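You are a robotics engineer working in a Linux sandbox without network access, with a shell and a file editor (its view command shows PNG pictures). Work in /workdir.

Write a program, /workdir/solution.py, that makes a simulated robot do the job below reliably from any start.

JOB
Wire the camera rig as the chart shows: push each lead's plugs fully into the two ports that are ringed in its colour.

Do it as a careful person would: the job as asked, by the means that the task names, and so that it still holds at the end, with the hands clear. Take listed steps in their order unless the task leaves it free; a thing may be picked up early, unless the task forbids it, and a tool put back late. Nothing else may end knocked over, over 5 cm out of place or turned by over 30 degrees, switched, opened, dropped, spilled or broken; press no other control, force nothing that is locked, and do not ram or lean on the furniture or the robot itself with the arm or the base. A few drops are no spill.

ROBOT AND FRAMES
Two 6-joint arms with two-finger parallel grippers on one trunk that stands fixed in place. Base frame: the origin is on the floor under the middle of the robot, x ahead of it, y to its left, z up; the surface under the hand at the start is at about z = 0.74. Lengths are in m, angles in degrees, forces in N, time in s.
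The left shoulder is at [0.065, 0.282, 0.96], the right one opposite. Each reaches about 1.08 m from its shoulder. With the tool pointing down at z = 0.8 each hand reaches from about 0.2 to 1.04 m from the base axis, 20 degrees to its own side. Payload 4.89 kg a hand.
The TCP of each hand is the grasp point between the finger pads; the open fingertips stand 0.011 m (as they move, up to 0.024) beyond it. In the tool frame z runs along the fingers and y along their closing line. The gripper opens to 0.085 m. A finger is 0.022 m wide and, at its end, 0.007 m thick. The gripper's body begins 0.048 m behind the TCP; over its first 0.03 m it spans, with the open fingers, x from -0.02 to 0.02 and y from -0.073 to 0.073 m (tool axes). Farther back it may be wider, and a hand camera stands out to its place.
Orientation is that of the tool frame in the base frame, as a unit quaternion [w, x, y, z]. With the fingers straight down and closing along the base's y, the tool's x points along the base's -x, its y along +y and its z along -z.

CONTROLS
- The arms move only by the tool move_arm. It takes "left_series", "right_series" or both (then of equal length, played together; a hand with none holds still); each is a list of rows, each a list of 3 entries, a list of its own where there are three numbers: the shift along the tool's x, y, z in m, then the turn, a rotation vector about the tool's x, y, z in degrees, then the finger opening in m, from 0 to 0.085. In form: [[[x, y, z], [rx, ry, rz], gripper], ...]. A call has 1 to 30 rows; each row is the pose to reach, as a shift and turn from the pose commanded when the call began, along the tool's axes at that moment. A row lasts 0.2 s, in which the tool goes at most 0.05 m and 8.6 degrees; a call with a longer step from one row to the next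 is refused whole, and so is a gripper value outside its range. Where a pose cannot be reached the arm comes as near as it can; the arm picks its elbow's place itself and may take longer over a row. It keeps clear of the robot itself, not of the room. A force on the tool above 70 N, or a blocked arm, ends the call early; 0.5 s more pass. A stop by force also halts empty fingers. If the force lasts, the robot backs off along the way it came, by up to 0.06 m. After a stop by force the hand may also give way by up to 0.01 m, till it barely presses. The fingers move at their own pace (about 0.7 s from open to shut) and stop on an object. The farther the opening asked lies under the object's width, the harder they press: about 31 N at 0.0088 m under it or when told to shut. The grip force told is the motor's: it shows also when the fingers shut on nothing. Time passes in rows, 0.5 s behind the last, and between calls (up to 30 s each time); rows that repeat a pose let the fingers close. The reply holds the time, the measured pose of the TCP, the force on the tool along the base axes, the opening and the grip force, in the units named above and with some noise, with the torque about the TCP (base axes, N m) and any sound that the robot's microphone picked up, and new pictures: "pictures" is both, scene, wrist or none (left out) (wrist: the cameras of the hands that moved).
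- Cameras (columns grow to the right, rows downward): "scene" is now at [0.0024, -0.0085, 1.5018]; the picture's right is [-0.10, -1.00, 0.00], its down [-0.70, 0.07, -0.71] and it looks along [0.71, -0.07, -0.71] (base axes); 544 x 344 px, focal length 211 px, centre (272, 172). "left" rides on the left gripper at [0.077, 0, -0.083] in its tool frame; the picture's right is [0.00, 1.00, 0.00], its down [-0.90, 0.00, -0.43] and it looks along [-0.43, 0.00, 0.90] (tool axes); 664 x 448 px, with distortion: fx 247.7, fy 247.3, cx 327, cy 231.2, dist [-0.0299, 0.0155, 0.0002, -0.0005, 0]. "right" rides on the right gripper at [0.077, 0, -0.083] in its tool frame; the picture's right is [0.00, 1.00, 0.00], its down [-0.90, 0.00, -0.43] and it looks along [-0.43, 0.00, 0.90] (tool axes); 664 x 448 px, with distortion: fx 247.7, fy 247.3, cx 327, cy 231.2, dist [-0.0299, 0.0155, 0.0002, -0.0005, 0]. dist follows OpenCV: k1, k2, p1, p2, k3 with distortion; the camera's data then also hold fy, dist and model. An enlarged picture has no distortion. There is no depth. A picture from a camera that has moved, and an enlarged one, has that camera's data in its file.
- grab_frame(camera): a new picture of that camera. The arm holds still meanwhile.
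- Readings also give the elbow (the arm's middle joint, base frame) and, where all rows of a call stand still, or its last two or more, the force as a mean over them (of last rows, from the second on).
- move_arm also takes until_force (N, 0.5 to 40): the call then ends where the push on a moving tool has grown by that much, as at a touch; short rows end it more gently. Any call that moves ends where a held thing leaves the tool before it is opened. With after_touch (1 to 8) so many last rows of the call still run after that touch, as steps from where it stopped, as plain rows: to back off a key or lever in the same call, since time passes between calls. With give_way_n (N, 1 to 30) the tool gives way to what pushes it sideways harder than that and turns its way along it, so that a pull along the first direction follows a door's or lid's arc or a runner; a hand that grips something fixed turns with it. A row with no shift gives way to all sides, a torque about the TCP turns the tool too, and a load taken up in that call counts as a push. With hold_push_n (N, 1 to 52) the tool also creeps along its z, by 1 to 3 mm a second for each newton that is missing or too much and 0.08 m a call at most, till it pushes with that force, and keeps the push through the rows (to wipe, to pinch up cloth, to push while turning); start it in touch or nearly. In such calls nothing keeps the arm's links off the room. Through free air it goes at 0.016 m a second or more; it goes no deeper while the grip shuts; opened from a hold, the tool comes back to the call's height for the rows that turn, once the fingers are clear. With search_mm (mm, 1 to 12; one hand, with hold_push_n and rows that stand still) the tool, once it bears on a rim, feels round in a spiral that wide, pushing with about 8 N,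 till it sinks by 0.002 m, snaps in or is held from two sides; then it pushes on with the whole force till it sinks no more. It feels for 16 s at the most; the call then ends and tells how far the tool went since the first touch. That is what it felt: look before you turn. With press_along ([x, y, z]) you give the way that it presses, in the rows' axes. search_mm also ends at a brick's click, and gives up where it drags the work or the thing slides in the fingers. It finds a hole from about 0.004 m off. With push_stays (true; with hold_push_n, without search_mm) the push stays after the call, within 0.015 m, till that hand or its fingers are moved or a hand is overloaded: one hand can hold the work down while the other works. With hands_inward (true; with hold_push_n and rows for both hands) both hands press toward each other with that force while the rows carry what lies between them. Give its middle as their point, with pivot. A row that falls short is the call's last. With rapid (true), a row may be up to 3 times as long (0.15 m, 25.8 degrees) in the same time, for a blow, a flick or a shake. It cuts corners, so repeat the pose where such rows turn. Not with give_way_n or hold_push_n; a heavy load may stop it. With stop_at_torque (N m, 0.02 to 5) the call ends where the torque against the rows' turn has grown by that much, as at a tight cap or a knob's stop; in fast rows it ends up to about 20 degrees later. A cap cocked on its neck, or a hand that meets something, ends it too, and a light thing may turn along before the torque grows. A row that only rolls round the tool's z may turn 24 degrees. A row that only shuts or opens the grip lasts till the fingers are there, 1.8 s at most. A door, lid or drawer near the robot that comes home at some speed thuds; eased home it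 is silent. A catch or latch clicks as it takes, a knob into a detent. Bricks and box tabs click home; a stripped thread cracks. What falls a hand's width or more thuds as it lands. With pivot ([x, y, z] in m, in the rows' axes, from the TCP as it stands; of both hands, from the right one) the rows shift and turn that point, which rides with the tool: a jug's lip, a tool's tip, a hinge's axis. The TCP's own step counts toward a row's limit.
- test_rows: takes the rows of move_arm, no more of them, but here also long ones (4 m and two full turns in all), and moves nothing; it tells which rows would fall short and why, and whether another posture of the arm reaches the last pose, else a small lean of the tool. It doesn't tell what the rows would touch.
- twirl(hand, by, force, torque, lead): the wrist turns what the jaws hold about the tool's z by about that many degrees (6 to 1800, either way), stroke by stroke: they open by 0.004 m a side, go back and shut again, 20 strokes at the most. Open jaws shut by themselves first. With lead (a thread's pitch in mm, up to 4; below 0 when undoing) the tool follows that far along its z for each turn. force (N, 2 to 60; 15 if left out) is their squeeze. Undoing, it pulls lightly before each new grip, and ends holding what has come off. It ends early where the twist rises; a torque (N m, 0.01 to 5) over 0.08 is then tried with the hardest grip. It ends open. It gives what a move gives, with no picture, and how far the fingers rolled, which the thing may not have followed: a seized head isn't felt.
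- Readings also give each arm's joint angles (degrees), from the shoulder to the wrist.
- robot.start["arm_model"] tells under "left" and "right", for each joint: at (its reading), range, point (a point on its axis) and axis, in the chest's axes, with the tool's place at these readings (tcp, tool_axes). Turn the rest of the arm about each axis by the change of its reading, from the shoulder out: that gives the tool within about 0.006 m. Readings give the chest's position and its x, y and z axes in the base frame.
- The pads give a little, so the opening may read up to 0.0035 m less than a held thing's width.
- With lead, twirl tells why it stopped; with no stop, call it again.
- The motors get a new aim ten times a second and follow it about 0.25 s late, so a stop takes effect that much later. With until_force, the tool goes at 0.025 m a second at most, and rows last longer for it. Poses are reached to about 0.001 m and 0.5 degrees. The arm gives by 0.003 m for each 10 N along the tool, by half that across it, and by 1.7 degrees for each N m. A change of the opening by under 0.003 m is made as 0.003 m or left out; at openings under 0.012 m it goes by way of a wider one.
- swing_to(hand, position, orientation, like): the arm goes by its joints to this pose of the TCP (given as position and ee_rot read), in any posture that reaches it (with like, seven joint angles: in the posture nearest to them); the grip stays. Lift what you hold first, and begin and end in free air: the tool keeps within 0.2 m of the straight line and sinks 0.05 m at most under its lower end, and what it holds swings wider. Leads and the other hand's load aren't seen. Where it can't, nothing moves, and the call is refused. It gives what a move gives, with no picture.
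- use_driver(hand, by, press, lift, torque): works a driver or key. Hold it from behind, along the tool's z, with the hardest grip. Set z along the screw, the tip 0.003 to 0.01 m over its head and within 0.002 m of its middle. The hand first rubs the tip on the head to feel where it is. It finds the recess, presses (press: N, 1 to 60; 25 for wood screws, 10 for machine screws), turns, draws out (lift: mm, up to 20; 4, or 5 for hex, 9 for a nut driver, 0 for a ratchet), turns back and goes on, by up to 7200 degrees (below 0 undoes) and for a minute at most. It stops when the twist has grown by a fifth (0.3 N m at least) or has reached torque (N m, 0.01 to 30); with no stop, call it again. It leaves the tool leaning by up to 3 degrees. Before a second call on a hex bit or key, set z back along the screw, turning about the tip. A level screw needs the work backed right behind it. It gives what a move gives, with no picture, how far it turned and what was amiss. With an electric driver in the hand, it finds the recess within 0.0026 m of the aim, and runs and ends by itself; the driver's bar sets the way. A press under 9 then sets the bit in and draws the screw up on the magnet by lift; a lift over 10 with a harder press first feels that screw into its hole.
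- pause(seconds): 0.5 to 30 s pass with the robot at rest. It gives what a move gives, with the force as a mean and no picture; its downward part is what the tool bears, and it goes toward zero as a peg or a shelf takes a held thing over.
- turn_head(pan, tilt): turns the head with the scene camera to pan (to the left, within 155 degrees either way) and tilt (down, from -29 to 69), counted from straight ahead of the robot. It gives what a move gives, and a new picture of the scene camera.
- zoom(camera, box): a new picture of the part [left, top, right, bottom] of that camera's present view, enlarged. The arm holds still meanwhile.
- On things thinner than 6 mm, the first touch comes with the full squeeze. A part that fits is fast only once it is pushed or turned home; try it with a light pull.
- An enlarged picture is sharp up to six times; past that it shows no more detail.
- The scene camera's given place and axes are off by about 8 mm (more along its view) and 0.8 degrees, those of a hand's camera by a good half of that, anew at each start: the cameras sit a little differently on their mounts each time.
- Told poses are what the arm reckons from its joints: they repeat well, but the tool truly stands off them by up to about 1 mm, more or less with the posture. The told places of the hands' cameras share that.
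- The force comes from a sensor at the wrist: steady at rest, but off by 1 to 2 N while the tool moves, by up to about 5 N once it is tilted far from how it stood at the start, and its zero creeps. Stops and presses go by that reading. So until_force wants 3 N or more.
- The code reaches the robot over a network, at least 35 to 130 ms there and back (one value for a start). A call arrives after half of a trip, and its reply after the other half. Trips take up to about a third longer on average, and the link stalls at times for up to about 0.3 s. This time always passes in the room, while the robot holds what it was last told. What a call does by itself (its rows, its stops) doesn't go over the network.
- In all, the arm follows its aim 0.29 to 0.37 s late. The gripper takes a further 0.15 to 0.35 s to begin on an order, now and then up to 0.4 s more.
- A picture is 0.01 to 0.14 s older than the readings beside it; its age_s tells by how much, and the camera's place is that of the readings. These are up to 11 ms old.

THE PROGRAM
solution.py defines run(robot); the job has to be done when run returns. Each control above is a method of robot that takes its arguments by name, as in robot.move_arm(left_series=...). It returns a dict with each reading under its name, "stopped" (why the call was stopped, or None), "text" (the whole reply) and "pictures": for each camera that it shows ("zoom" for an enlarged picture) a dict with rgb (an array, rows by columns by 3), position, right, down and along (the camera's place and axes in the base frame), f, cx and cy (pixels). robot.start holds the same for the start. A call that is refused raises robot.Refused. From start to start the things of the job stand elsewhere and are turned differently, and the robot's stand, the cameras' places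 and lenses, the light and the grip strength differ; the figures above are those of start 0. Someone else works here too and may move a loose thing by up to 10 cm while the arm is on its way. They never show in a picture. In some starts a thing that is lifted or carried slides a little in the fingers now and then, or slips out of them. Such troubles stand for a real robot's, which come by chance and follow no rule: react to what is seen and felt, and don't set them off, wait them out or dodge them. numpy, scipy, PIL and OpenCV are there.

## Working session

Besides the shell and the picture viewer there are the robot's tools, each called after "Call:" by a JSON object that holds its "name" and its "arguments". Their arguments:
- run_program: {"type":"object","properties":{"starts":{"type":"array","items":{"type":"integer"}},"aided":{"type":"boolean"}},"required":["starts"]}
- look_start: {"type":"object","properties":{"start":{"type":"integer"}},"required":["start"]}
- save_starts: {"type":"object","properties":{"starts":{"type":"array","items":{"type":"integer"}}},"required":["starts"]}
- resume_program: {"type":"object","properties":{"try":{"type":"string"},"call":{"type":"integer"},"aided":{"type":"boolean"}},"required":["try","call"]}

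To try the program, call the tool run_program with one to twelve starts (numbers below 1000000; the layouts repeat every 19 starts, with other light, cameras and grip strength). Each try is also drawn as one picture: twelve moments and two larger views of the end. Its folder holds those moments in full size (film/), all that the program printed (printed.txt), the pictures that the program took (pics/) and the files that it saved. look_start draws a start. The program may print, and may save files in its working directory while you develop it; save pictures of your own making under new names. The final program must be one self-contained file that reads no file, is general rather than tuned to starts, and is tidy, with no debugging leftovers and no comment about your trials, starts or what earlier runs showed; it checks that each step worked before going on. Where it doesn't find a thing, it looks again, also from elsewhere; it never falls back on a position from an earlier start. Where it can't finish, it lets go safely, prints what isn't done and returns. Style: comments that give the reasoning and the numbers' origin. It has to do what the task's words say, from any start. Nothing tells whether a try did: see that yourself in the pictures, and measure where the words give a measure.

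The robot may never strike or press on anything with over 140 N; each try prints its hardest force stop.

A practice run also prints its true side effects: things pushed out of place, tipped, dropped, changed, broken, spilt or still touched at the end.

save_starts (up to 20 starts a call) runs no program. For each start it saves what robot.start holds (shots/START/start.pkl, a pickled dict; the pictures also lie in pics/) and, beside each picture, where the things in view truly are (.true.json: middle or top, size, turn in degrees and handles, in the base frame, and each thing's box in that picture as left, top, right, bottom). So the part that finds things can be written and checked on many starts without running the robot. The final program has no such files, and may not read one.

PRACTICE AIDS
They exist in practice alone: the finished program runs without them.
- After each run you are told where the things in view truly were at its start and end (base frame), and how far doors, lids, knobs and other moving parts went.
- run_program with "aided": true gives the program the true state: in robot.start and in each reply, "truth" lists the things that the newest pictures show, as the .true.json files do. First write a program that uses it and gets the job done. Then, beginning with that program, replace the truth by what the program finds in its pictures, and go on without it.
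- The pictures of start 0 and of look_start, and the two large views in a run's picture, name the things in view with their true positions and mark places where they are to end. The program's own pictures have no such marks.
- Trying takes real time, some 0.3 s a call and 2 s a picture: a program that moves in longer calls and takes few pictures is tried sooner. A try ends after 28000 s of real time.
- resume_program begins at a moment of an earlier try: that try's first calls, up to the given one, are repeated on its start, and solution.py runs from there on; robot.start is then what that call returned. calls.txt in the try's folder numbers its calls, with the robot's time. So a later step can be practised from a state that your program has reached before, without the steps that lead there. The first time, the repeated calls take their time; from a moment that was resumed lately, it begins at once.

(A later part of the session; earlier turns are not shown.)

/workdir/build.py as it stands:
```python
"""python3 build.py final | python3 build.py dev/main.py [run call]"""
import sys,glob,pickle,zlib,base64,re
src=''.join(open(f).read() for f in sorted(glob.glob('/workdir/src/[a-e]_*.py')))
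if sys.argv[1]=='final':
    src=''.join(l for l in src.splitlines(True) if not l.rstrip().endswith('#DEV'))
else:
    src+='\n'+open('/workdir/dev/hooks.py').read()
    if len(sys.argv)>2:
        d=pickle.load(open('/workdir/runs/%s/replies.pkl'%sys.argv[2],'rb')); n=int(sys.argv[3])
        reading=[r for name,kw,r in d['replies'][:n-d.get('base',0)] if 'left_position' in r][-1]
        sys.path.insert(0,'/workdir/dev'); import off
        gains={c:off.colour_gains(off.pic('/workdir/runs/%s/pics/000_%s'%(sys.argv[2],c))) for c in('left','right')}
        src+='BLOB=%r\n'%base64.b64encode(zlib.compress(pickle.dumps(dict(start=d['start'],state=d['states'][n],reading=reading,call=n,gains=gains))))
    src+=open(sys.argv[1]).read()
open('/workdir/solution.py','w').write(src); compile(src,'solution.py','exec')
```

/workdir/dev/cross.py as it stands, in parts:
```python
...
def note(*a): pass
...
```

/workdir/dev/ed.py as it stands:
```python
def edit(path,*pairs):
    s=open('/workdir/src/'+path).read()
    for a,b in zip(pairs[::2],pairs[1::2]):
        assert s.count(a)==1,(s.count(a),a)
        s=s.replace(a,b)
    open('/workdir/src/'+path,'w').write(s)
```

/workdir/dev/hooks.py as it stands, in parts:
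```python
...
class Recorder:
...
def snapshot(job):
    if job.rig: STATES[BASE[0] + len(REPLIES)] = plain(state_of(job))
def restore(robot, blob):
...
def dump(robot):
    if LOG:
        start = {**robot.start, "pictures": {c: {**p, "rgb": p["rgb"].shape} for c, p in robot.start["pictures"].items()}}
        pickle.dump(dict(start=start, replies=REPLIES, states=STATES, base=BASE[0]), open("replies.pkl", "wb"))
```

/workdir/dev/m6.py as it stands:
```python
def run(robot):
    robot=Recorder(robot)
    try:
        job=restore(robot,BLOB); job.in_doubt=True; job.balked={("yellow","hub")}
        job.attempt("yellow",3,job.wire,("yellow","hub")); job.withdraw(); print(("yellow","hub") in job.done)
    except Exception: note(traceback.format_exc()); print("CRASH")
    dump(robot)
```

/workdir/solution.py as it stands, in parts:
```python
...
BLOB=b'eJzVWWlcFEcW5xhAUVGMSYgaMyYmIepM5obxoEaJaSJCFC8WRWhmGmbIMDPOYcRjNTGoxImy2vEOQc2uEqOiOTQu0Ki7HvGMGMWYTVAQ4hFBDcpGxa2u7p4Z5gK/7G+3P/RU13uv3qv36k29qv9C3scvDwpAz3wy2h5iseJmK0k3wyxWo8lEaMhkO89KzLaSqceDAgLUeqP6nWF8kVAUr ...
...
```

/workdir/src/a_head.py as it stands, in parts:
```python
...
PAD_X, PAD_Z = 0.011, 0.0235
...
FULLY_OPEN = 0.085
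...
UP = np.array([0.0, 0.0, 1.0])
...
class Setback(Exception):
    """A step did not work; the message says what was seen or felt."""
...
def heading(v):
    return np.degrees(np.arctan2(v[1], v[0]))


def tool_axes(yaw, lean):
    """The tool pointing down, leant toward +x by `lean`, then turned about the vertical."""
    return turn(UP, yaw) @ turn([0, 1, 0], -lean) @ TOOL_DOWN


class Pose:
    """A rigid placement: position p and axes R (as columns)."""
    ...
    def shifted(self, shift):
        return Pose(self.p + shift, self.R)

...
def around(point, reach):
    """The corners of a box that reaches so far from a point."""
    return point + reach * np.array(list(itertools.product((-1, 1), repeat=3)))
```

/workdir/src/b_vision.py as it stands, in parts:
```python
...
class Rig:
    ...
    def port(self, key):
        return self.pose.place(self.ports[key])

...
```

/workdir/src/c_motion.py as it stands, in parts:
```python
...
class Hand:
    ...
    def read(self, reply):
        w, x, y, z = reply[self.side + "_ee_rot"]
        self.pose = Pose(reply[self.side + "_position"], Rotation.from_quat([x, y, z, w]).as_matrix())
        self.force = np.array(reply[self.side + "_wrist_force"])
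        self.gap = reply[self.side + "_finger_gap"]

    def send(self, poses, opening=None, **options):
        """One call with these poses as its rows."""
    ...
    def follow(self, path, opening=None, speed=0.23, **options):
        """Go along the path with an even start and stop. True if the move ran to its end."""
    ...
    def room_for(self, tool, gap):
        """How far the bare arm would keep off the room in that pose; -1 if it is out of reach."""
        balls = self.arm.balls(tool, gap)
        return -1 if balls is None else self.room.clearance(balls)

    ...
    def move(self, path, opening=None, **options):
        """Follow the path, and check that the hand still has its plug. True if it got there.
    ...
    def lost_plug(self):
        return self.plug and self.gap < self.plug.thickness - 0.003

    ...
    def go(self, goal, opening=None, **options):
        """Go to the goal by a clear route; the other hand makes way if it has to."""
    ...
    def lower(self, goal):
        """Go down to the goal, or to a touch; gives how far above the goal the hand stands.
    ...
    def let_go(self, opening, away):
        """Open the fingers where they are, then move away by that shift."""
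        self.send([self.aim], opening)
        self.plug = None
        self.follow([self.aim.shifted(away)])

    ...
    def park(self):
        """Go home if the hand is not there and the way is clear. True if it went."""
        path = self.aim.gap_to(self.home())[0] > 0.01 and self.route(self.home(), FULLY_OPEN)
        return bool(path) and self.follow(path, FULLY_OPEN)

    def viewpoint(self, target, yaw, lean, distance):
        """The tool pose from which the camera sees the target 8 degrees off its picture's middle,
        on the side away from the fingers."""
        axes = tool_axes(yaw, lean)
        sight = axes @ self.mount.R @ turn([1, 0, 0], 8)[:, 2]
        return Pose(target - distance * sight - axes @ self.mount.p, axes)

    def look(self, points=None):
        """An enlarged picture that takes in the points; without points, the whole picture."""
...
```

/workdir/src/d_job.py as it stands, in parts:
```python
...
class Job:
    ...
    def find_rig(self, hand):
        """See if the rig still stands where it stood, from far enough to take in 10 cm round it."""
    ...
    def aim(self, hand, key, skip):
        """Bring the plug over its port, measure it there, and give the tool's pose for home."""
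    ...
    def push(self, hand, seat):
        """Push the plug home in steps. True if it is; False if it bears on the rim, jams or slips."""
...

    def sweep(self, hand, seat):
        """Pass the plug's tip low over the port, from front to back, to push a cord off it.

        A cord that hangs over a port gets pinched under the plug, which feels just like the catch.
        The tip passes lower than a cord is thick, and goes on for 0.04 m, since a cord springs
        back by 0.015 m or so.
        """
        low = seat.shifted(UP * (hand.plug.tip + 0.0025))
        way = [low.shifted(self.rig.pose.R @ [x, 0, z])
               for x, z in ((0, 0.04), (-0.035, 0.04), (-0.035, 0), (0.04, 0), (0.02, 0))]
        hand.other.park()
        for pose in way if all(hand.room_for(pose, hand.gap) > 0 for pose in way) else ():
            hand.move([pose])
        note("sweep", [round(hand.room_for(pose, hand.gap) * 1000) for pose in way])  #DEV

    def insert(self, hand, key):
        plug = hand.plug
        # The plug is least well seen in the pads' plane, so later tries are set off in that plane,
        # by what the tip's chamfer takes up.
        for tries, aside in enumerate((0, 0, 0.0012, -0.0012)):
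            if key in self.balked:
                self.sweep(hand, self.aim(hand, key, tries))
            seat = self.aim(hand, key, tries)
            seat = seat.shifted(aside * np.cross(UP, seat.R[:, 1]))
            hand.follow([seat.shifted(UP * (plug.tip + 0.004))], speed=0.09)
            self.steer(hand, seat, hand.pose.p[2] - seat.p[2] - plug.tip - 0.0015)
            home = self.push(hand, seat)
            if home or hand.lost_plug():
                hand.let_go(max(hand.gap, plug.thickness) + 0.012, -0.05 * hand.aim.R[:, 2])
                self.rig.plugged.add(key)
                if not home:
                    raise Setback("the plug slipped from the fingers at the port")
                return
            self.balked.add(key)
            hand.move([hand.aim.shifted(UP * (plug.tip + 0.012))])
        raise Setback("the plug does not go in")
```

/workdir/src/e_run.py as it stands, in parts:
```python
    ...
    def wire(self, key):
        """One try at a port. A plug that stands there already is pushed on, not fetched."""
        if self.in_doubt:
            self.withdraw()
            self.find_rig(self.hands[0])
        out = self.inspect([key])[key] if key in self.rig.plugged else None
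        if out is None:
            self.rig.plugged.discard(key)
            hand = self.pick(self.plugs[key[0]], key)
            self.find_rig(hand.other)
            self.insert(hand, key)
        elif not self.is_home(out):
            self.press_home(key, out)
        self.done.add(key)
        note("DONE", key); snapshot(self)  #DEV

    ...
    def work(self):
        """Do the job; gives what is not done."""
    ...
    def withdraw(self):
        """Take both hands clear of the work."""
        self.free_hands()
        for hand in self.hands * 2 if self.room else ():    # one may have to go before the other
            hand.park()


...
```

View /workdir/dev/m1.png

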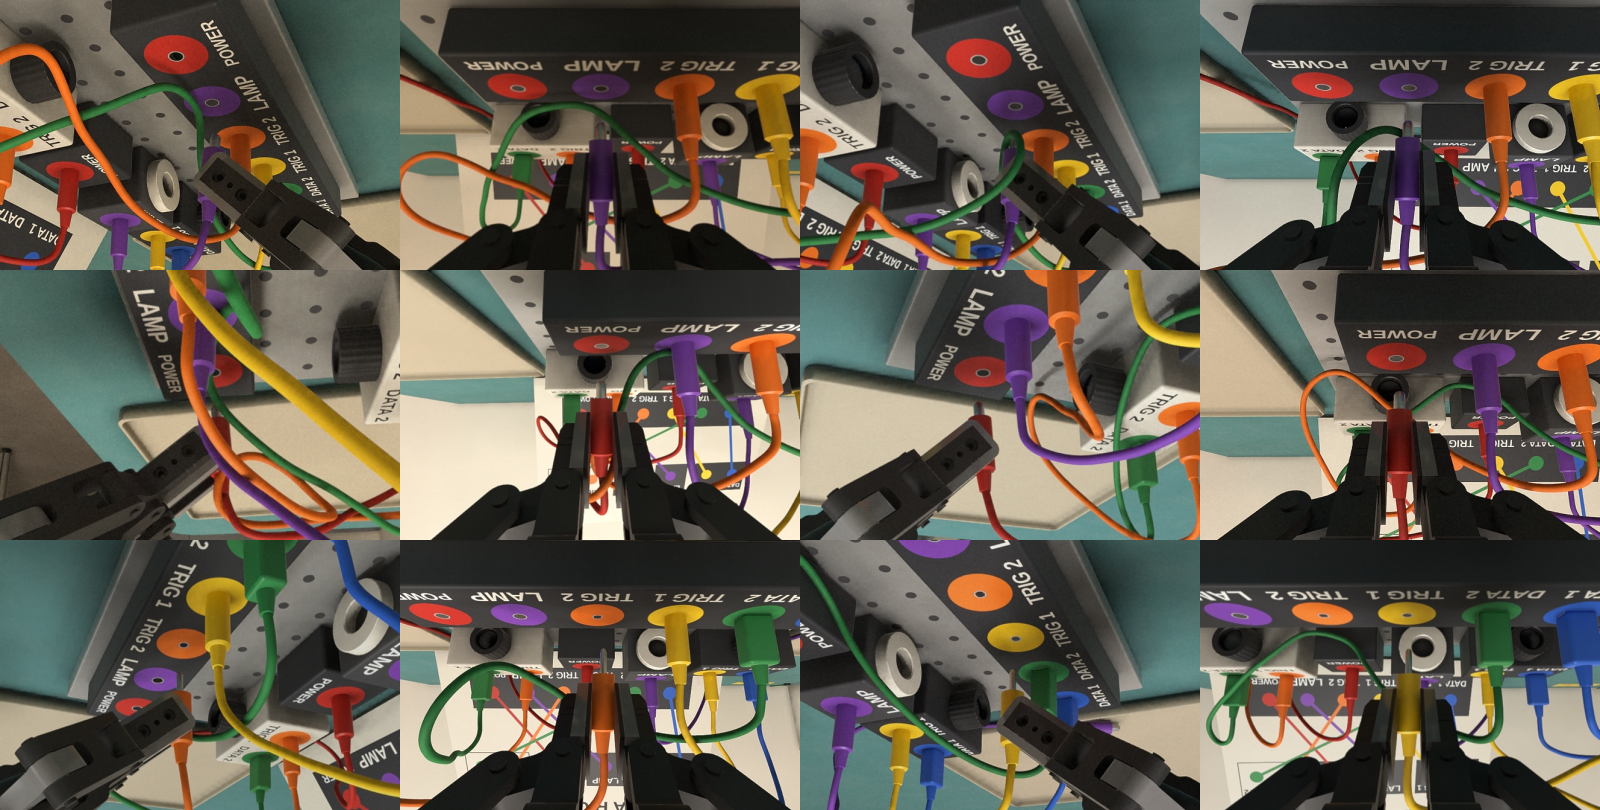

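```bash
cd /workdir && python3 - <<'E'
s=open('/workdir/src/d_job.py').read()
a=s.index('    def sweep('); b=s.index('    def insert(')
s=s[:a]+'''    def sweep(self, hand, seat):
        """Come to the port low from the front, so that a cord over it is not pinched under the plug.

        A cord that hangs high then rests against the plug's body. A low one is caught by the tip,
        which passes lower than a cord is thick, and is tucked down behind the port.
        """
        low = seat.shifted(UP * (hand.plug.tip + 0.0025))
        way = [low.shifted(self.rig.pose.R @ [x, 0, z]) for x, z in (
            (0, 0.04), (-0.035, 0.04), (-0.035, 0), (0.045, 0), (0.045, -0.022), (0.045, 0))]
        note("sweep", [round(hand.room_for(pose, hand.gap) * 1000) for pose in way])  #DEV
        for pose in way if all(hand.room_for(pose, hand.gap) > 0 for pose in way[:3]) else ():
            hand.move([pose])
            [h.look(around(seat.p + UP * 0.03, 0.05)) for h in self.hands]  #DEV

'''+s[b:]
open('/workdir/src/d_job.py','w').write(s)
exec(open('/workdir/dev/ed.py').read())
edit('d_job.py','''            if key in self.balked:
                self.sweep(hand, self.aim(hand, key, tries))
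            seat = self.aim(hand, key, tries)
            seat = seat.shifted(aside * np.cross(UP, seat.R[:, 1]))
''','''            seat = self.aim(hand, key, tries)
            seat = seat.shifted(aside * np.cross(UP, seat.R[:, 1]))
            if key in self.balked:
                self.sweep(hand, seat)
''','''            home = self.push(hand, seat)
''','''            [h.look(around(seat.p + UP * 0.03, 0.05)) for h in self.hands]  #DEV
            home = self.push(hand, seat)
''')
E
sed -i 's/job.attempt("yellow",3/job.attempt("yellow",1/' dev/m6.py;  python3 build.py dev/m6.py 028_start2044 506
```

```text
(no output)
```

Call:
{"name": "resume_program", "arguments": {"try": "028_start2044", "call": 506}}

```text
start 2044: the program ran to its end; ended at 824 s after 64 calls; force stops 0; side effects: none; picture: runs/036_start2044/film.png
truly, at the start (base frame, m): blue lead middle [0.749, 0.365, 0.746]; blue plug middle [0.632, 0.383, 0.75], turned -89.0 degrees; blue plug middle [0.632, 0.343, 0.75], turned -89.0 degrees; yellow lead middle [0.751, 0.284, 0.746]; yellow plug middle [0.631, 0.301, 0.75], turned -89.0 degrees; yellow plug middle [0.632, 0.261, 0.75], turned -89.0 degrees; purple lead middle [0.753, 0.202, 0.746]; purple plug middle [0.635, 0.219, 0.75], turned -89.0 degrees; purple plug middle [0.636, 0.179, 0.75], turned -89.0 degrees; red lead middle [0.778, -0.299, 0.746]; red plug middle [0.66, -0.28, 0.75], turned -90.0 degrees; red plug middle [0.661, -0.32, 0.75], turned -90.0 degrees; orange lead middle [0.778, -0.381, 0.746]; orange plug middle [0.658, -0.362, 0.75], turned -90.0 degrees; orange plug middle [0.659, -0.402, 0.75], turned -90.0 degrees; green lead middle [0.778, -0.464, 0.746]
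truly, at the end (base frame, m): blue lead middle [0.725, 0.127, 0.813]; blue plug middle [0.68, 0.052, 0.795], turned -83.0 degrees; blue plug middle [0.791, 0.09, 0.807], turned -82.0 degrees; yellow lead middle [0.756, 0.144, 0.803]; yellow plug middle [0.617, 0.188, 0.751], turned 8.0 degrees; yellow plug middle [0.796, 0.046, 0.804], turned -78.0 degrees; purple lead middle [0.817, 0.088, 0.792]; purple plug middle [0.689, 0.189, 0.751], turned -132.0 degrees; purple plug middle [0.802, -0.013, 0.812], turned -83.0 degrees; red lead middle [0.836, -0.174, 0.79]; red plug middle [0.809, -0.077, 0.8], turned -83.0 degrees; red plug middle [0.716, -0.282, 0.751], turned -40.0 degrees; orange lead middle [0.847, -0.233, 0.789]; orange plug middle [0.816, -0.137, 0.804], turned -83.0 degrees; orange plug middle [0.731, -0.348, 0.75], turned -49.0 degrees; green lead middle [0.759, -0.11, 0.803]
yellow: as the plug is held, the hand cannot bring it to the port
False
```

```bash
cd /workdir && grep -v "register\|standing" runs/036_start2044/log.txt | cut -c1-170 | head -30; cat > dev/seq.py <<'E'
import glob,cv2,sys,numpy as np
fs=sorted(glob.glob('/workdir/runs/%s/pics/*zoom.png'%sys.argv[1]),key=lambda f:int(f.split('/')[-1].split('_')[0]))
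a,b=int(sys.argv[2]),int(sys.argv[3]); fs=fs[a:b or None]
ims=[cv2.resize(cv2.imread(f),(400,270),interpolation=cv2.INTER_AREA) for f in fs]
while len(ims)%4: ims.append(ims[0]*0)
cv2.imwrite('/workdir/dev/m1.png',np.vstack([np.hstack(ims[i:i+4]) for i in range(0,len(ims),4)]))
E
python3 dev/seq.py 036_start2044 -12 0
```

```text
 741.0 #509 find 9.5 [0.1 1.  0. ]
 744.0 #512 lying yellow left mid [0.6182 0.1892 0.7517] rig [-46. 253.] tail -57 pitch -3 roll 0 share 1.00
 744.0 #512 ready grasp tilt 50 back 19.0 spare 4.1 depth 0.00
 747.2 #514 lying2 yellow mid [0.6178 0.1889 0.7518] rig [-46. 253.] tail -57 pitch -3 roll 0 share 1.00
 747.2 #514 ready grasp tilt 50 back 18.0 spare 3.1 depth 0.00
 752.0 #517 descent short -2.3 miss [ 0.3 -0.6 -2.3] z 5.7 [-1.1 -1.1  2.4]
 755.5 #521 find 9.6 [-1.1 -0.9  0. ]
 773.8 #527 sight ('yellow', 'hub') share 1.00 moved in hand [-0.9  0.1 -0.7] [ 0.   0.5 -0. ] y 0.1 spare 2.8
 773.8 #527 sweep [30, 45, 26, 10, -5, 10]
 788.7 #549   push left 15.7 off [-0.28 -0.24] F [0. 0. 0.] turn 0.12 
 790.1 #550   push left 11.5 off [ 0.31 -0.6 ] F [-1.7  0.7  0.6] turn 0.15 
 791.4 #551   push left 9.9 off [-0.21 -0.33] F [ 1.1 -1.1  3.8] turn 0.46 
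 792.6 #552   push left 6.3 off [ 0.19 -0.16] F [-0.1 -3.   4.8] turn 0.41 
 793.9 #553   push left 5.2 off [ 0.17 -0.65] F [-1.4  0.7 10.1] turn 0.70 
 795.1 #554   push left 4.2 off [-0.22 -0.1 ] F [ 0.  -0.4 15.2] turn 0.48 
 796.4 #555   push left 2.2 off [ 0.45 -0.11] F [ 0.4  1.  18.1] turn 0.45 
 797.6 #556   push left -0.9 off [0.45 0.  ] F [-0.1  0.3 19.5] turn 0.28 
 798.9 #557   push left -2.0 off [0.29 0.1 ] F [ 2.1  0.1 25.1] turn 0.41 
 804.5 #563 sight ('yellow', 'hub') share 0.98 moved in hand [ 0.4 -0.2 -4.2] [-0.   1.4 -0. ] y -0.1 spare -1.7
 804.5 #563 SETBACK yellow as the plug is held, the hand cannot bring it to the port
 815.7 #566    call left 6 stopped in row 6 (left hand): the force on the tool changed by as much [] F [-1.4 -0.6  3.3] gap 0.0116
 815.7 #566 put down short 2.9
```

View /workdir/dev/m1.png

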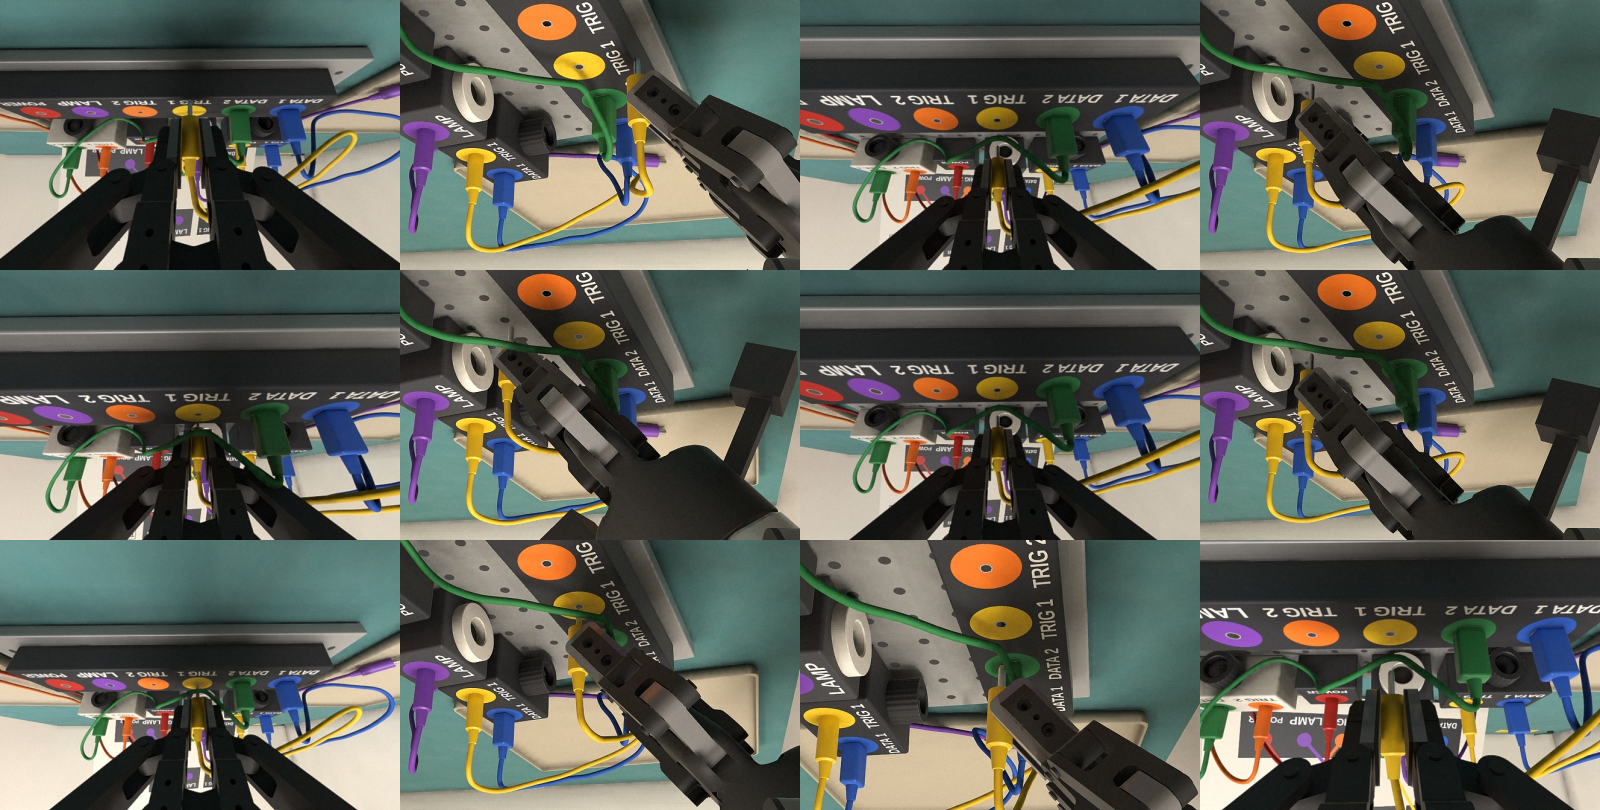

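```bash
cd /workdir && cat > /tmp/e1.py <<'E'
exec(open('/workdir/dev/ed.py').read())
edit('d_job.py','(0.045, 0), (0.045, -0.022), (0.045, 0))]','(0.024, 0), (0.028, -0.013), (0.05, -0.016), (0.03, 0.002))]')
E
python3 /tmp/e1.py; python3 build.py dev/m6.py 028_start2044 506
```

```text
(no output)
```

Call:
{"name": "resume_program", "arguments": {"try": "028_start2044", "call": 506}}

```text
start 2044: the program ran to its end; ended at 825 s after 67 calls; force stops 0; side effects: none; picture: runs/037_start2044/film.png
truly, at the start (base frame, m): blue lead middle [0.749, 0.365, 0.746]; blue plug middle [0.632, 0.383, 0.75], turned -89.0 degrees; blue plug middle [0.632, 0.343, 0.75], turned -89.0 degrees; yellow lead middle [0.751, 0.284, 0.746]; yellow plug middle [0.631, 0.301, 0.75], turned -89.0 degrees; yellow plug middle [0.632, 0.261, 0.75], turned -89.0 degrees; purple lead middle [0.753, 0.202, 0.746]; purple plug middle [0.635, 0.219, 0.75], turned -89.0 degrees; purple plug middle [0.636, 0.179, 0.75], turned -89.0 degrees; red lead middle [0.778, -0.299, 0.746]; red plug middle [0.66, -0.28, 0.75], turned -90.0 degrees; red plug middle [0.661, -0.32, 0.75], turned -90.0 degrees; orange lead middle [0.778, -0.381, 0.746]; orange plug middle [0.658, -0.362, 0.75], turned -90.0 degrees; orange plug middle [0.659, -0.402, 0.75], turned -90.0 degrees; green lead middle [0.778, -0.464, 0.746]
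truly, at the end (base frame, m): blue lead middle [0.726, 0.127, 0.813]; blue plug middle [0.68, 0.052, 0.795], turned -83.0 degrees; blue plug middle [0.791, 0.09, 0.807], turned -82.0 degrees; yellow lead middle [0.756, 0.144, 0.804]; yellow plug middle [0.62, 0.19, 0.751], turned 6.0 degrees; yellow plug middle [0.796, 0.046, 0.804], turned -78.0 degrees; purple lead middle [0.817, 0.088, 0.792]; purple plug middle [0.689, 0.189, 0.751], turned -132.0 degrees; purple plug middle [0.802, -0.013, 0.812], turned -83.0 degrees; red lead middle [0.836, -0.174, 0.79]; red plug middle [0.809, -0.077, 0.8], turned -83.0 degrees; red plug middle [0.716, -0.282, 0.751], turned -40.0 degrees; orange lead middle [0.847, -0.233, 0.789]; orange plug middle [0.816, -0.137, 0.804], turned -83.0 degrees; orange plug middle [0.731, -0.348, 0.75], turned -49.0 degrees; green lead middle [0.76, -0.109, 0.8]
yellow: as the plug is held, the hand cannot bring it to the port
False
```

```bash
cd /workdir && grep -v "register\|standing" runs/037_start2044/log.txt | cut -c1-170 | sed -n 8,24p; n=$(grep -c DONE runs/037_start2044/log.txt); if [ $n = 0 ]; then python3 dev/seq.py 037_start2044 -14 -2; else python3 dev/seq.py 037_start2044 -12 0; fi
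```

```text
 773.9 #527 sight ('yellow', 'hub') share 0.97 moved in hand [-0.5  0.4 -0.5] [0.  0.8 0. ] y 0.4 spare 3.1
 773.9 #527 sweep [31, 45, 25, 10, 2, 1, 11]
 790.1 #552   push left 15.7 off [0.12 0.2 ] F [0. 0. 0.] turn 0.23 
 791.5 #553   push left 11.8 off [-0.16  0.03] F [-0.8  1.9  0.7] turn 0.30 
 792.8 #554   push left 9.8 off [-0.11 -0.3 ] F [-0.7 -0.4  4.7] turn 0.38 
 794.0 #555   push left 6.2 off [-0.04 -0.12] F [-0.2 -1.   5.1] turn 0.51 
 795.3 #556   push left 5.4 off [-0.14 -0.24] F [-1.2  0.6  8.7] turn 0.42 
 796.5 #557   push left 4.3 off [-0.07 -0.23] F [-1.2  0.3 14.3] turn 0.58 
 797.8 #558   push left 2.6 off [-0.19  0.1 ] F [ 0.9 -0.3 18.1] turn 0.73 
 799.0 #559   push left -0.9 off [-0.11  0.14] F [ 0.4  0.  20.4] turn 0.31 
 800.3 #560   push left -2.2 off [0.09 0.16] F [-1.1  0.8 25.9] turn 0.61 
 805.9 #566 sight ('yellow', 'hub') share 0.90 moved in hand [ 0.  -0.4 -3.9] [ 0.   0.5 -0. ] y 0.0 spare -0.9
 805.9 #566 SETBACK yellow as the plug is held, the hand cannot bring it to the port
 817.0 #569    call left 6 stopped in row 6 (left hand): the force on the tool changed by as much [] F [-0.9 -0.9  4. ] gap 0.0116
 817.0 #569 put down short 2.6
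```

View /workdir/dev/m1.png

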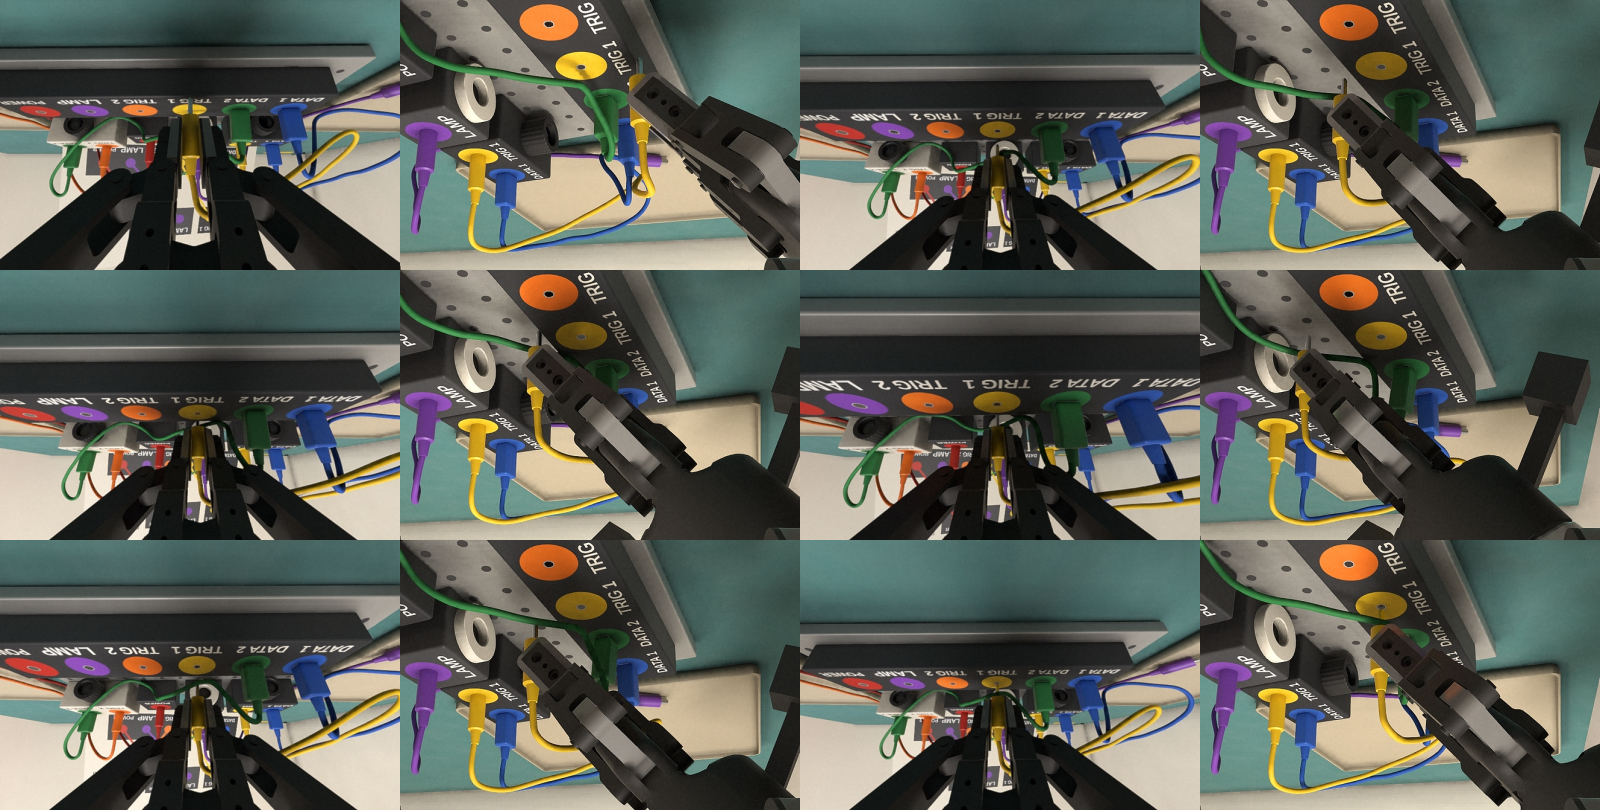

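```bash
cd /workdir && cat > dev/m7.py <<'E'
def run(robot):
    robot=Recorder(robot)
    try:
        job=restore(robot,BLOB); job.withdraw(); hand,other=job.hands; job.find_rig(hand); key=("yellow","hub")
        port=job.rig.port(key); R=job.rig.pose.R; yaw=heading(R[:,0])
        opts=[Pose(port+UP*(PAD_Z+0.002),tool_axes(yaw+a,0)) for a in (-90,90)]
        note([hand.room_for(o.shifted(UP*.004),0.04) for o in opts])
        tool=max(opts,key=lambda o:hand.room_for(o.shifted(UP*.004),0.04))
        other.go(other.viewpoint(port+UP*.025,60,55,0.33),FULLY_OPEN)
        def look():
            other.look(around(port+UP*.03,.07)); robot.zoom(camera="scene",box=[210,130,300,187])
        look()
        hand.go(tool.shifted(UP*0.06),0.04)
        hand.follow([tool],speed=.05,until_force=5); look()
        hand.send([hand.aim],0); note("gap",hand.gap); look()
        hand.follow([hand.aim.shifted(R@[0.03,0,0.05])],speed=.05,until_force=4); note(hand.force); look()
        hand.let_go(0.03,UP*0.06); look()
        hand.park(); look()
    except Exception: note(traceback.format_exc()); print("CRASH")
    dump(robot)
E
python3 build.py dev/m7.py 028_start2044 506
```

```text
(no output)
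```

Call:
{"name": "resume_program", "arguments": {"try": "028_start2044", "call": 506}}

```text
start 2044: the program ran to its end; ended at 760 s after 23 calls; force stops 0; side effects: none; picture: runs/038_start2044/film.png
truly, at the start (base frame, m): blue lead middle [0.749, 0.365, 0.746]; blue plug middle [0.632, 0.383, 0.75], turned -89.0 degrees; blue plug middle [0.632, 0.343, 0.75], turned -89.0 degrees; yellow lead middle [0.751, 0.284, 0.746]; yellow plug middle [0.631, 0.301, 0.75], turned -89.0 degrees; yellow plug middle [0.632, 0.261, 0.75], turned -89.0 degrees; purple lead middle [0.753, 0.202, 0.746]; purple plug middle [0.635, 0.219, 0.75], turned -89.0 degrees; purple plug middle [0.636, 0.179, 0.75], turned -89.0 degrees; red lead middle [0.778, -0.299, 0.746]; red plug middle [0.66, -0.28, 0.75], turned -90.0 degrees; red plug middle [0.661, -0.32, 0.75], turned -90.0 degrees; orange lead middle [0.778, -0.381, 0.746]; orange plug middle [0.658, -0.362, 0.75], turned -90.0 degrees; orange plug middle [0.659, -0.402, 0.75], turned -90.0 degrees; green lead middle [0.778, -0.464, 0.746]
truly, at the end (base frame, m): blue lead middle [0.725, 0.127, 0.814]; blue plug middle [0.68, 0.052, 0.795], turned -83.0 degrees; blue plug middle [0.791, 0.09, 0.807], turned -82.0 degrees; yellow lead middle [0.763, 0.146, 0.8]; yellow plug middle [0.618, 0.19, 0.751], turned -136.0 degrees; yellow plug middle [0.796, 0.046, 0.804], turned -79.0 degrees; purple lead middle [0.817, 0.088, 0.792]; purple plug middle [0.689, 0.189, 0.751], turned -132.0 degrees; purple plug middle [0.802, -0.013, 0.812], turned -84.0 degrees; red lead middle [0.836, -0.174, 0.79]; red plug middle [0.809, -0.077, 0.8], turned -83.0 degrees; red plug middle [0.716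, -0.282, 0.751], turned -40.0 degrees; orange lead middle [0.847, -0.233, 0.789]; orange plug middle [0.816, -0.137, 0.804], turned -83.0 degrees; green lead middle [0.763, -0.113, 0.808]; green plug middle [0.821, -0.18, 0.807], turned -86.0 degrees
```

```bash
cd /workdir && grep -v "register\|standing" runs/038_start2044/log.txt | cut -c1-170 ; python3 dev/seq.py 038_start2044 -12 0
```

```text
 741.0 #509 find 9.5 [0.1 1.  0. ]
 741.0 #509 [np.float64(0.008773866104104359), np.float64(0.008773866104104359)]
 751.2 #517 gap 0.0029
 754.5 #520    call left 10 stopped in row 9 (left hand): the force on the tool changed by as much [] F [-3.  -0.5 -0.1] gap 0.0029
 754.5 #520 [-3.  -0.5 -0.1]
```

View /workdir/dev/m1.png

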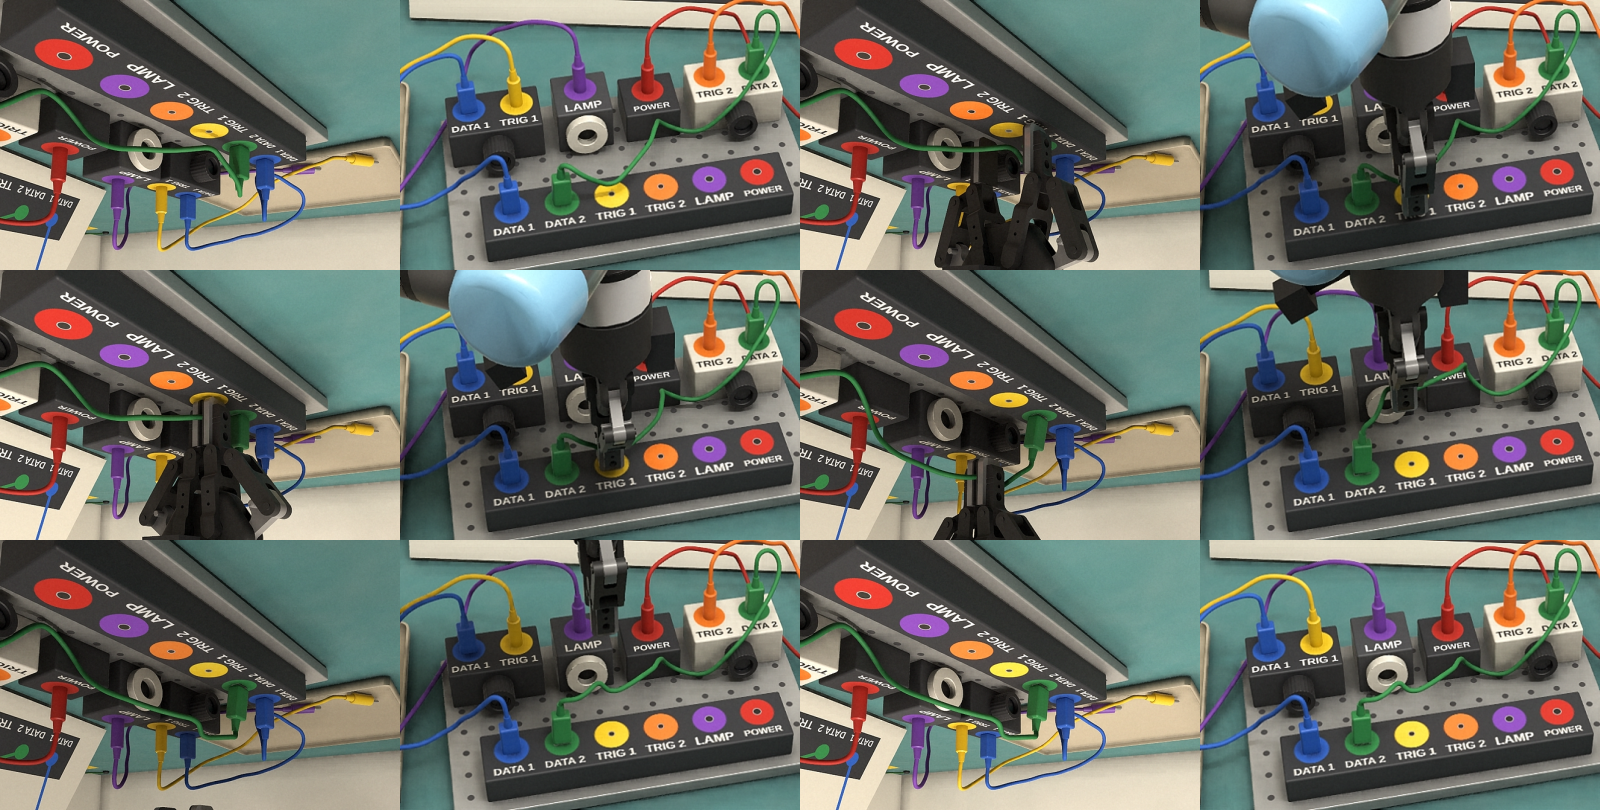

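```bash
cd /workdir && python3 - <<'E'
s=open('/workdir/src/d_job.py').read()
a=s.index('    def sweep('); b=s.index('    def insert(')
s=s[:a]+s[b:]
s+='''
    def lift_cord(self, key):
        """Feel for a cord over the port with empty fingers, and bend it up and away.

        A cord that hangs there gets pinched under the plug, and that feels just like the catch. It
        springs back if it is pushed aside, but keeps the bend of a lift by 0.04 m.
        """
        over = self.rig.port(key) + UP * (PAD_Z + 0.002)
        ways = ((hand, Pose(over, self.rig.pose.R @ tool_axes(hand.sign * yaw, 0)))
                for hand in sorted(self.hands, key=lambda hand: -hand.sign * over[1]) for yaw in (-90, 90))
        hand, tool = next((way for way in ways if way[0].room_for(way[1].shifted(UP * 0.01), 0.04) > 0.002),
                          (None, None))
        if hand is None:
            raise Setback("no hand has room to feel for a cord over the port")
        hand.other.park()
        hand.go(tool.shifted(UP * 0.13), 0.04)
        short = hand.lower(tool)
        hand.send([hand.aim], 0)
        note("lift cord", key, hand.side, "short %.1f gap %.1f" % (short * 1000, hand.gap * 1000))  #DEV
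        if hand.gap > 0.0015:
            between_rows = 0.025 if key[1] == "hub" else -0.025
            hand.follow([hand.aim.shifted(self.rig.pose.R @ [between_rows, 0, 0.04])], until_force=4)
        hand.let_go(0.02, tool.p + UP * 0.13 - hand.aim.p)
'''
s=s.replace("        short = hand.lower(tool)\n","        hand.lower(tool)\n").replace('"short %.1f gap %.1f" % (short * 1000, hand.gap','"short %.1f gap %.1f" % ((hand.pose.p - tool.p)[2] * 1000, hand.gap')
open('/workdir/src/d_job.py','w').write(s)
exec(open('/workdir/dev/ed.py').read())
edit('d_job.py','''            if key in self.balked:
                self.sweep(hand, seat)
''','','''            [h.look(around(seat.p + UP * 0.03, 0.05)) for h in self.hands]  #DEV
''','',
'''            if home or hand.lost_plug():
''','''            if home or hand.lost_plug():
''')
edit('e_run.py','''            self.rig.plugged.discard(key)
''','''            self.rig.plugged.discard(key)
            if key in self.balked:
                self.balked.remove(key)
                self.lift_cord(key)
''')
E
cat > dev/m6.py <<'E'
def run(robot):
    robot=Recorder(robot)
    try:
        job=restore(robot,BLOB); job.in_doubt=True
        undone=job.work(); job.withdraw(); note("MISSING",undone); print(undone or "ALL HOME"); snapshot(job)
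    except Exception: note(traceback.format_exc()); print("CRASH")
    dump(robot)
E
python3 build.py dev/m6.py 028_start2044 363
```

```text
(no output)
```

Call:
{"name": "resume_program", "arguments": {"try": "028_start2044", "call": 363}}

```text
start 2044: the program ran to its end; ended at 940 s after 255 calls; force stops 0; side effects: none; picture: runs/039_start2044/film.png
truly, at the start (base frame, m): blue lead middle [0.749, 0.365, 0.746]; blue plug middle [0.632, 0.383, 0.75], turned -89.0 degrees; blue plug middle [0.632, 0.343, 0.75], turned -89.0 degrees; yellow lead middle [0.751, 0.284, 0.746]; yellow plug middle [0.631, 0.301, 0.75], turned -89.0 degrees; yellow plug middle [0.632, 0.261, 0.75], turned -89.0 degrees; purple lead middle [0.753, 0.202, 0.746]; purple plug middle [0.635, 0.219, 0.75], turned -89.0 degrees; purple plug middle [0.636, 0.179, 0.75], turned -89.0 degrees; red lead middle [0.778, -0.299, 0.746]; red plug middle [0.66, -0.28, 0.75], turned -90.0 degrees; red plug middle [0.661, -0.32, 0.75], turned -90.0 degrees; orange lead middle [0.778, -0.381, 0.746]; orange plug middle [0.658, -0.362, 0.75], turned -90.0 degrees; orange plug middle [0.659, -0.402, 0.75], turned -90.0 degrees; green lead middle [0.778, -0.464, 0.746]
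truly, at the end (base frame, m): blue lead middle [0.744, 0.139, 0.809]; blue plug middle [0.681, 0.052, 0.795], turned -84.0 degrees; blue plug middle [0.791, 0.09, 0.807], turned -82.0 degrees; yellow lead middle [0.735, 0.07, 0.828]; yellow plug middle [0.69, -0.036, 0.792], turned -43.0 degrees; yellow plug middle [0.796, 0.046, 0.804], turned -79.0 degrees; purple lead middle [0.735, -0.019, 0.861]; purple plug middle [0.7, -0.123, 0.794], turned -159.0 degrees; purple plug middle [0.802, -0.013, 0.812], turned -83.0 degrees; red lead middle [0.807, -0.163, 0.853]; red plug middle [0.809, -0.077, 0.8], turned -83.0 degrees; red plug middle [0.704, -0.167, 0.794], turned -14.0 degrees; orange lead middle [0.767, -0.161, 0.817]; orange plug middle [0.816, -0.136, 0.804], turned -83.0 degrees; orange plug middle [0.695, -0.079, 0.792], turned -20.0 degrees; green lead middle [0.761, -0.111, 0.806]
the hub's yellow plug: as the plug is held, the hand cannot bring it to the port
ALL HOME
```

```bash
cd /workdir && grep -v "register\|standing\|push left\|find\|lying\|grasp" runs/039_start2044/log.txt | cut -c1-170
```

```text
 528.8 #380 spot mid [0.6234 0.1961 0.7495] rig [-40. 259.] tail -27 pitch -0 roll 0 15
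 534.8 #383 descent short -3.1 miss [ 0.2 -0.1 -3.1] z 7.6 [-0.3 -0.8  0.6]
 545.0 #388    call left 6 stopped in row 6 (left hand): the force on the tool changed by as much [] F [-0.5 -0.4  2.4] gap 0.012
 545.0 #388 put down short 5.5
 556.8 #398 descent short -2.3 miss [-0.2 -0.3 -2.3] z 5.0 [-0.7 -1.5  3.7]
 578.8 #408 sight ('yellow', 'hub') share 1.00 moved in hand [-0.4  0.  -0.7] [0.  1.6 0. ] y 0.0 spare 4.0
 597.6 #424 sight ('yellow', 'hub') share 0.98 moved in hand [ 0.6 -0.1 -5.3] [ 0.   1.8 -0. ] y -0.1 spare -1.6
 597.6 #424 SETBACK the hub's yellow plug as the plug is held, the hand cannot bring it to the port
 608.5 #427    call left 6 stopped in row 6 (left hand): the force on the tool changed by as much [] F [-0.2 -0.9  4.2] gap 0.0116
 608.5 #427 put down short 3.5
 627.2 #435 lift cord ('yellow', 'hub') right short -0.4 gap 2.3
 645.1 #447 descent short -3.1 miss [ 0.2 -0.2 -3.1] z 5.0 [-0.8 -0.6  3.9]
 666.9 #457 sight ('yellow', 'hub') share 0.94 moved in hand [-0.  -0.  -1.1] [-0.   1.5 -0. ] y -0.0 spare 3.8
 677.5 #465    call left 3  ['heard: snap'] F [-0.7 -1.7 13.9] gap 0.012
 681.3 #468 DONE ('yellow', 'hub')
 694.4 #477    call right 5 stopped in row 5 (right hand): the force on the tool changed by as muc [] F [0.  0.6 1. ] gap 0.0189
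 694.4 #477 descent short -0.7 miss [ 0.3 -0.  -0.7] z 5.0 [0.  0.6 1. ]
 717.5 #487 sight ('orange', 'hub') share 1.00 moved in hand [ 1.2 -0.4 -1.4] [0.  1.9 0. ] y -0.4 spare 2.0
 728.4 #495    call right 3  ['heard: snap'] F [ 3.5 -1.8 17.3] gap 0.012
 732.1 #498 DONE ('orange', 'hub')
 744.3 #507 descent short -2.3 miss [-0.7 -0.8 -2.3] z 5.0 [-0.7  0.3  2.5]
 769.9 #517 sight ('purple', 'hub') share 1.00 moved in hand [ 0.8  0.1 -0.8] [ 0.  2. -0.] y 0.1 spare 3.6
 779.3 #524    call left 3  ['heard: snap'] F [-0.4 -3.8 14.3] gap 0.012
 782.9 #527 DONE ('purple', 'hub')
 796.1 #536 descent short -2.2 miss [ 0.5  0.  -2.2] z 4.8 [-0.7  0.2  3.1]
 813.5 #546 sight ('red', 'hub') share 1.00 moved in hand [ 0.6 -0.5 -1.3] [0.  1.2 0. ] y -0.5 spare 4.4
 822.9 #553    call right 3  ['heard: snap'] F [ 1.4 -3.2 14.1] gap 0.012
 826.7 #556 DONE ('red', 'hub')
 918.5 #607 DONE ('green', 'hub')
 940.2 #618 MISSING []
```

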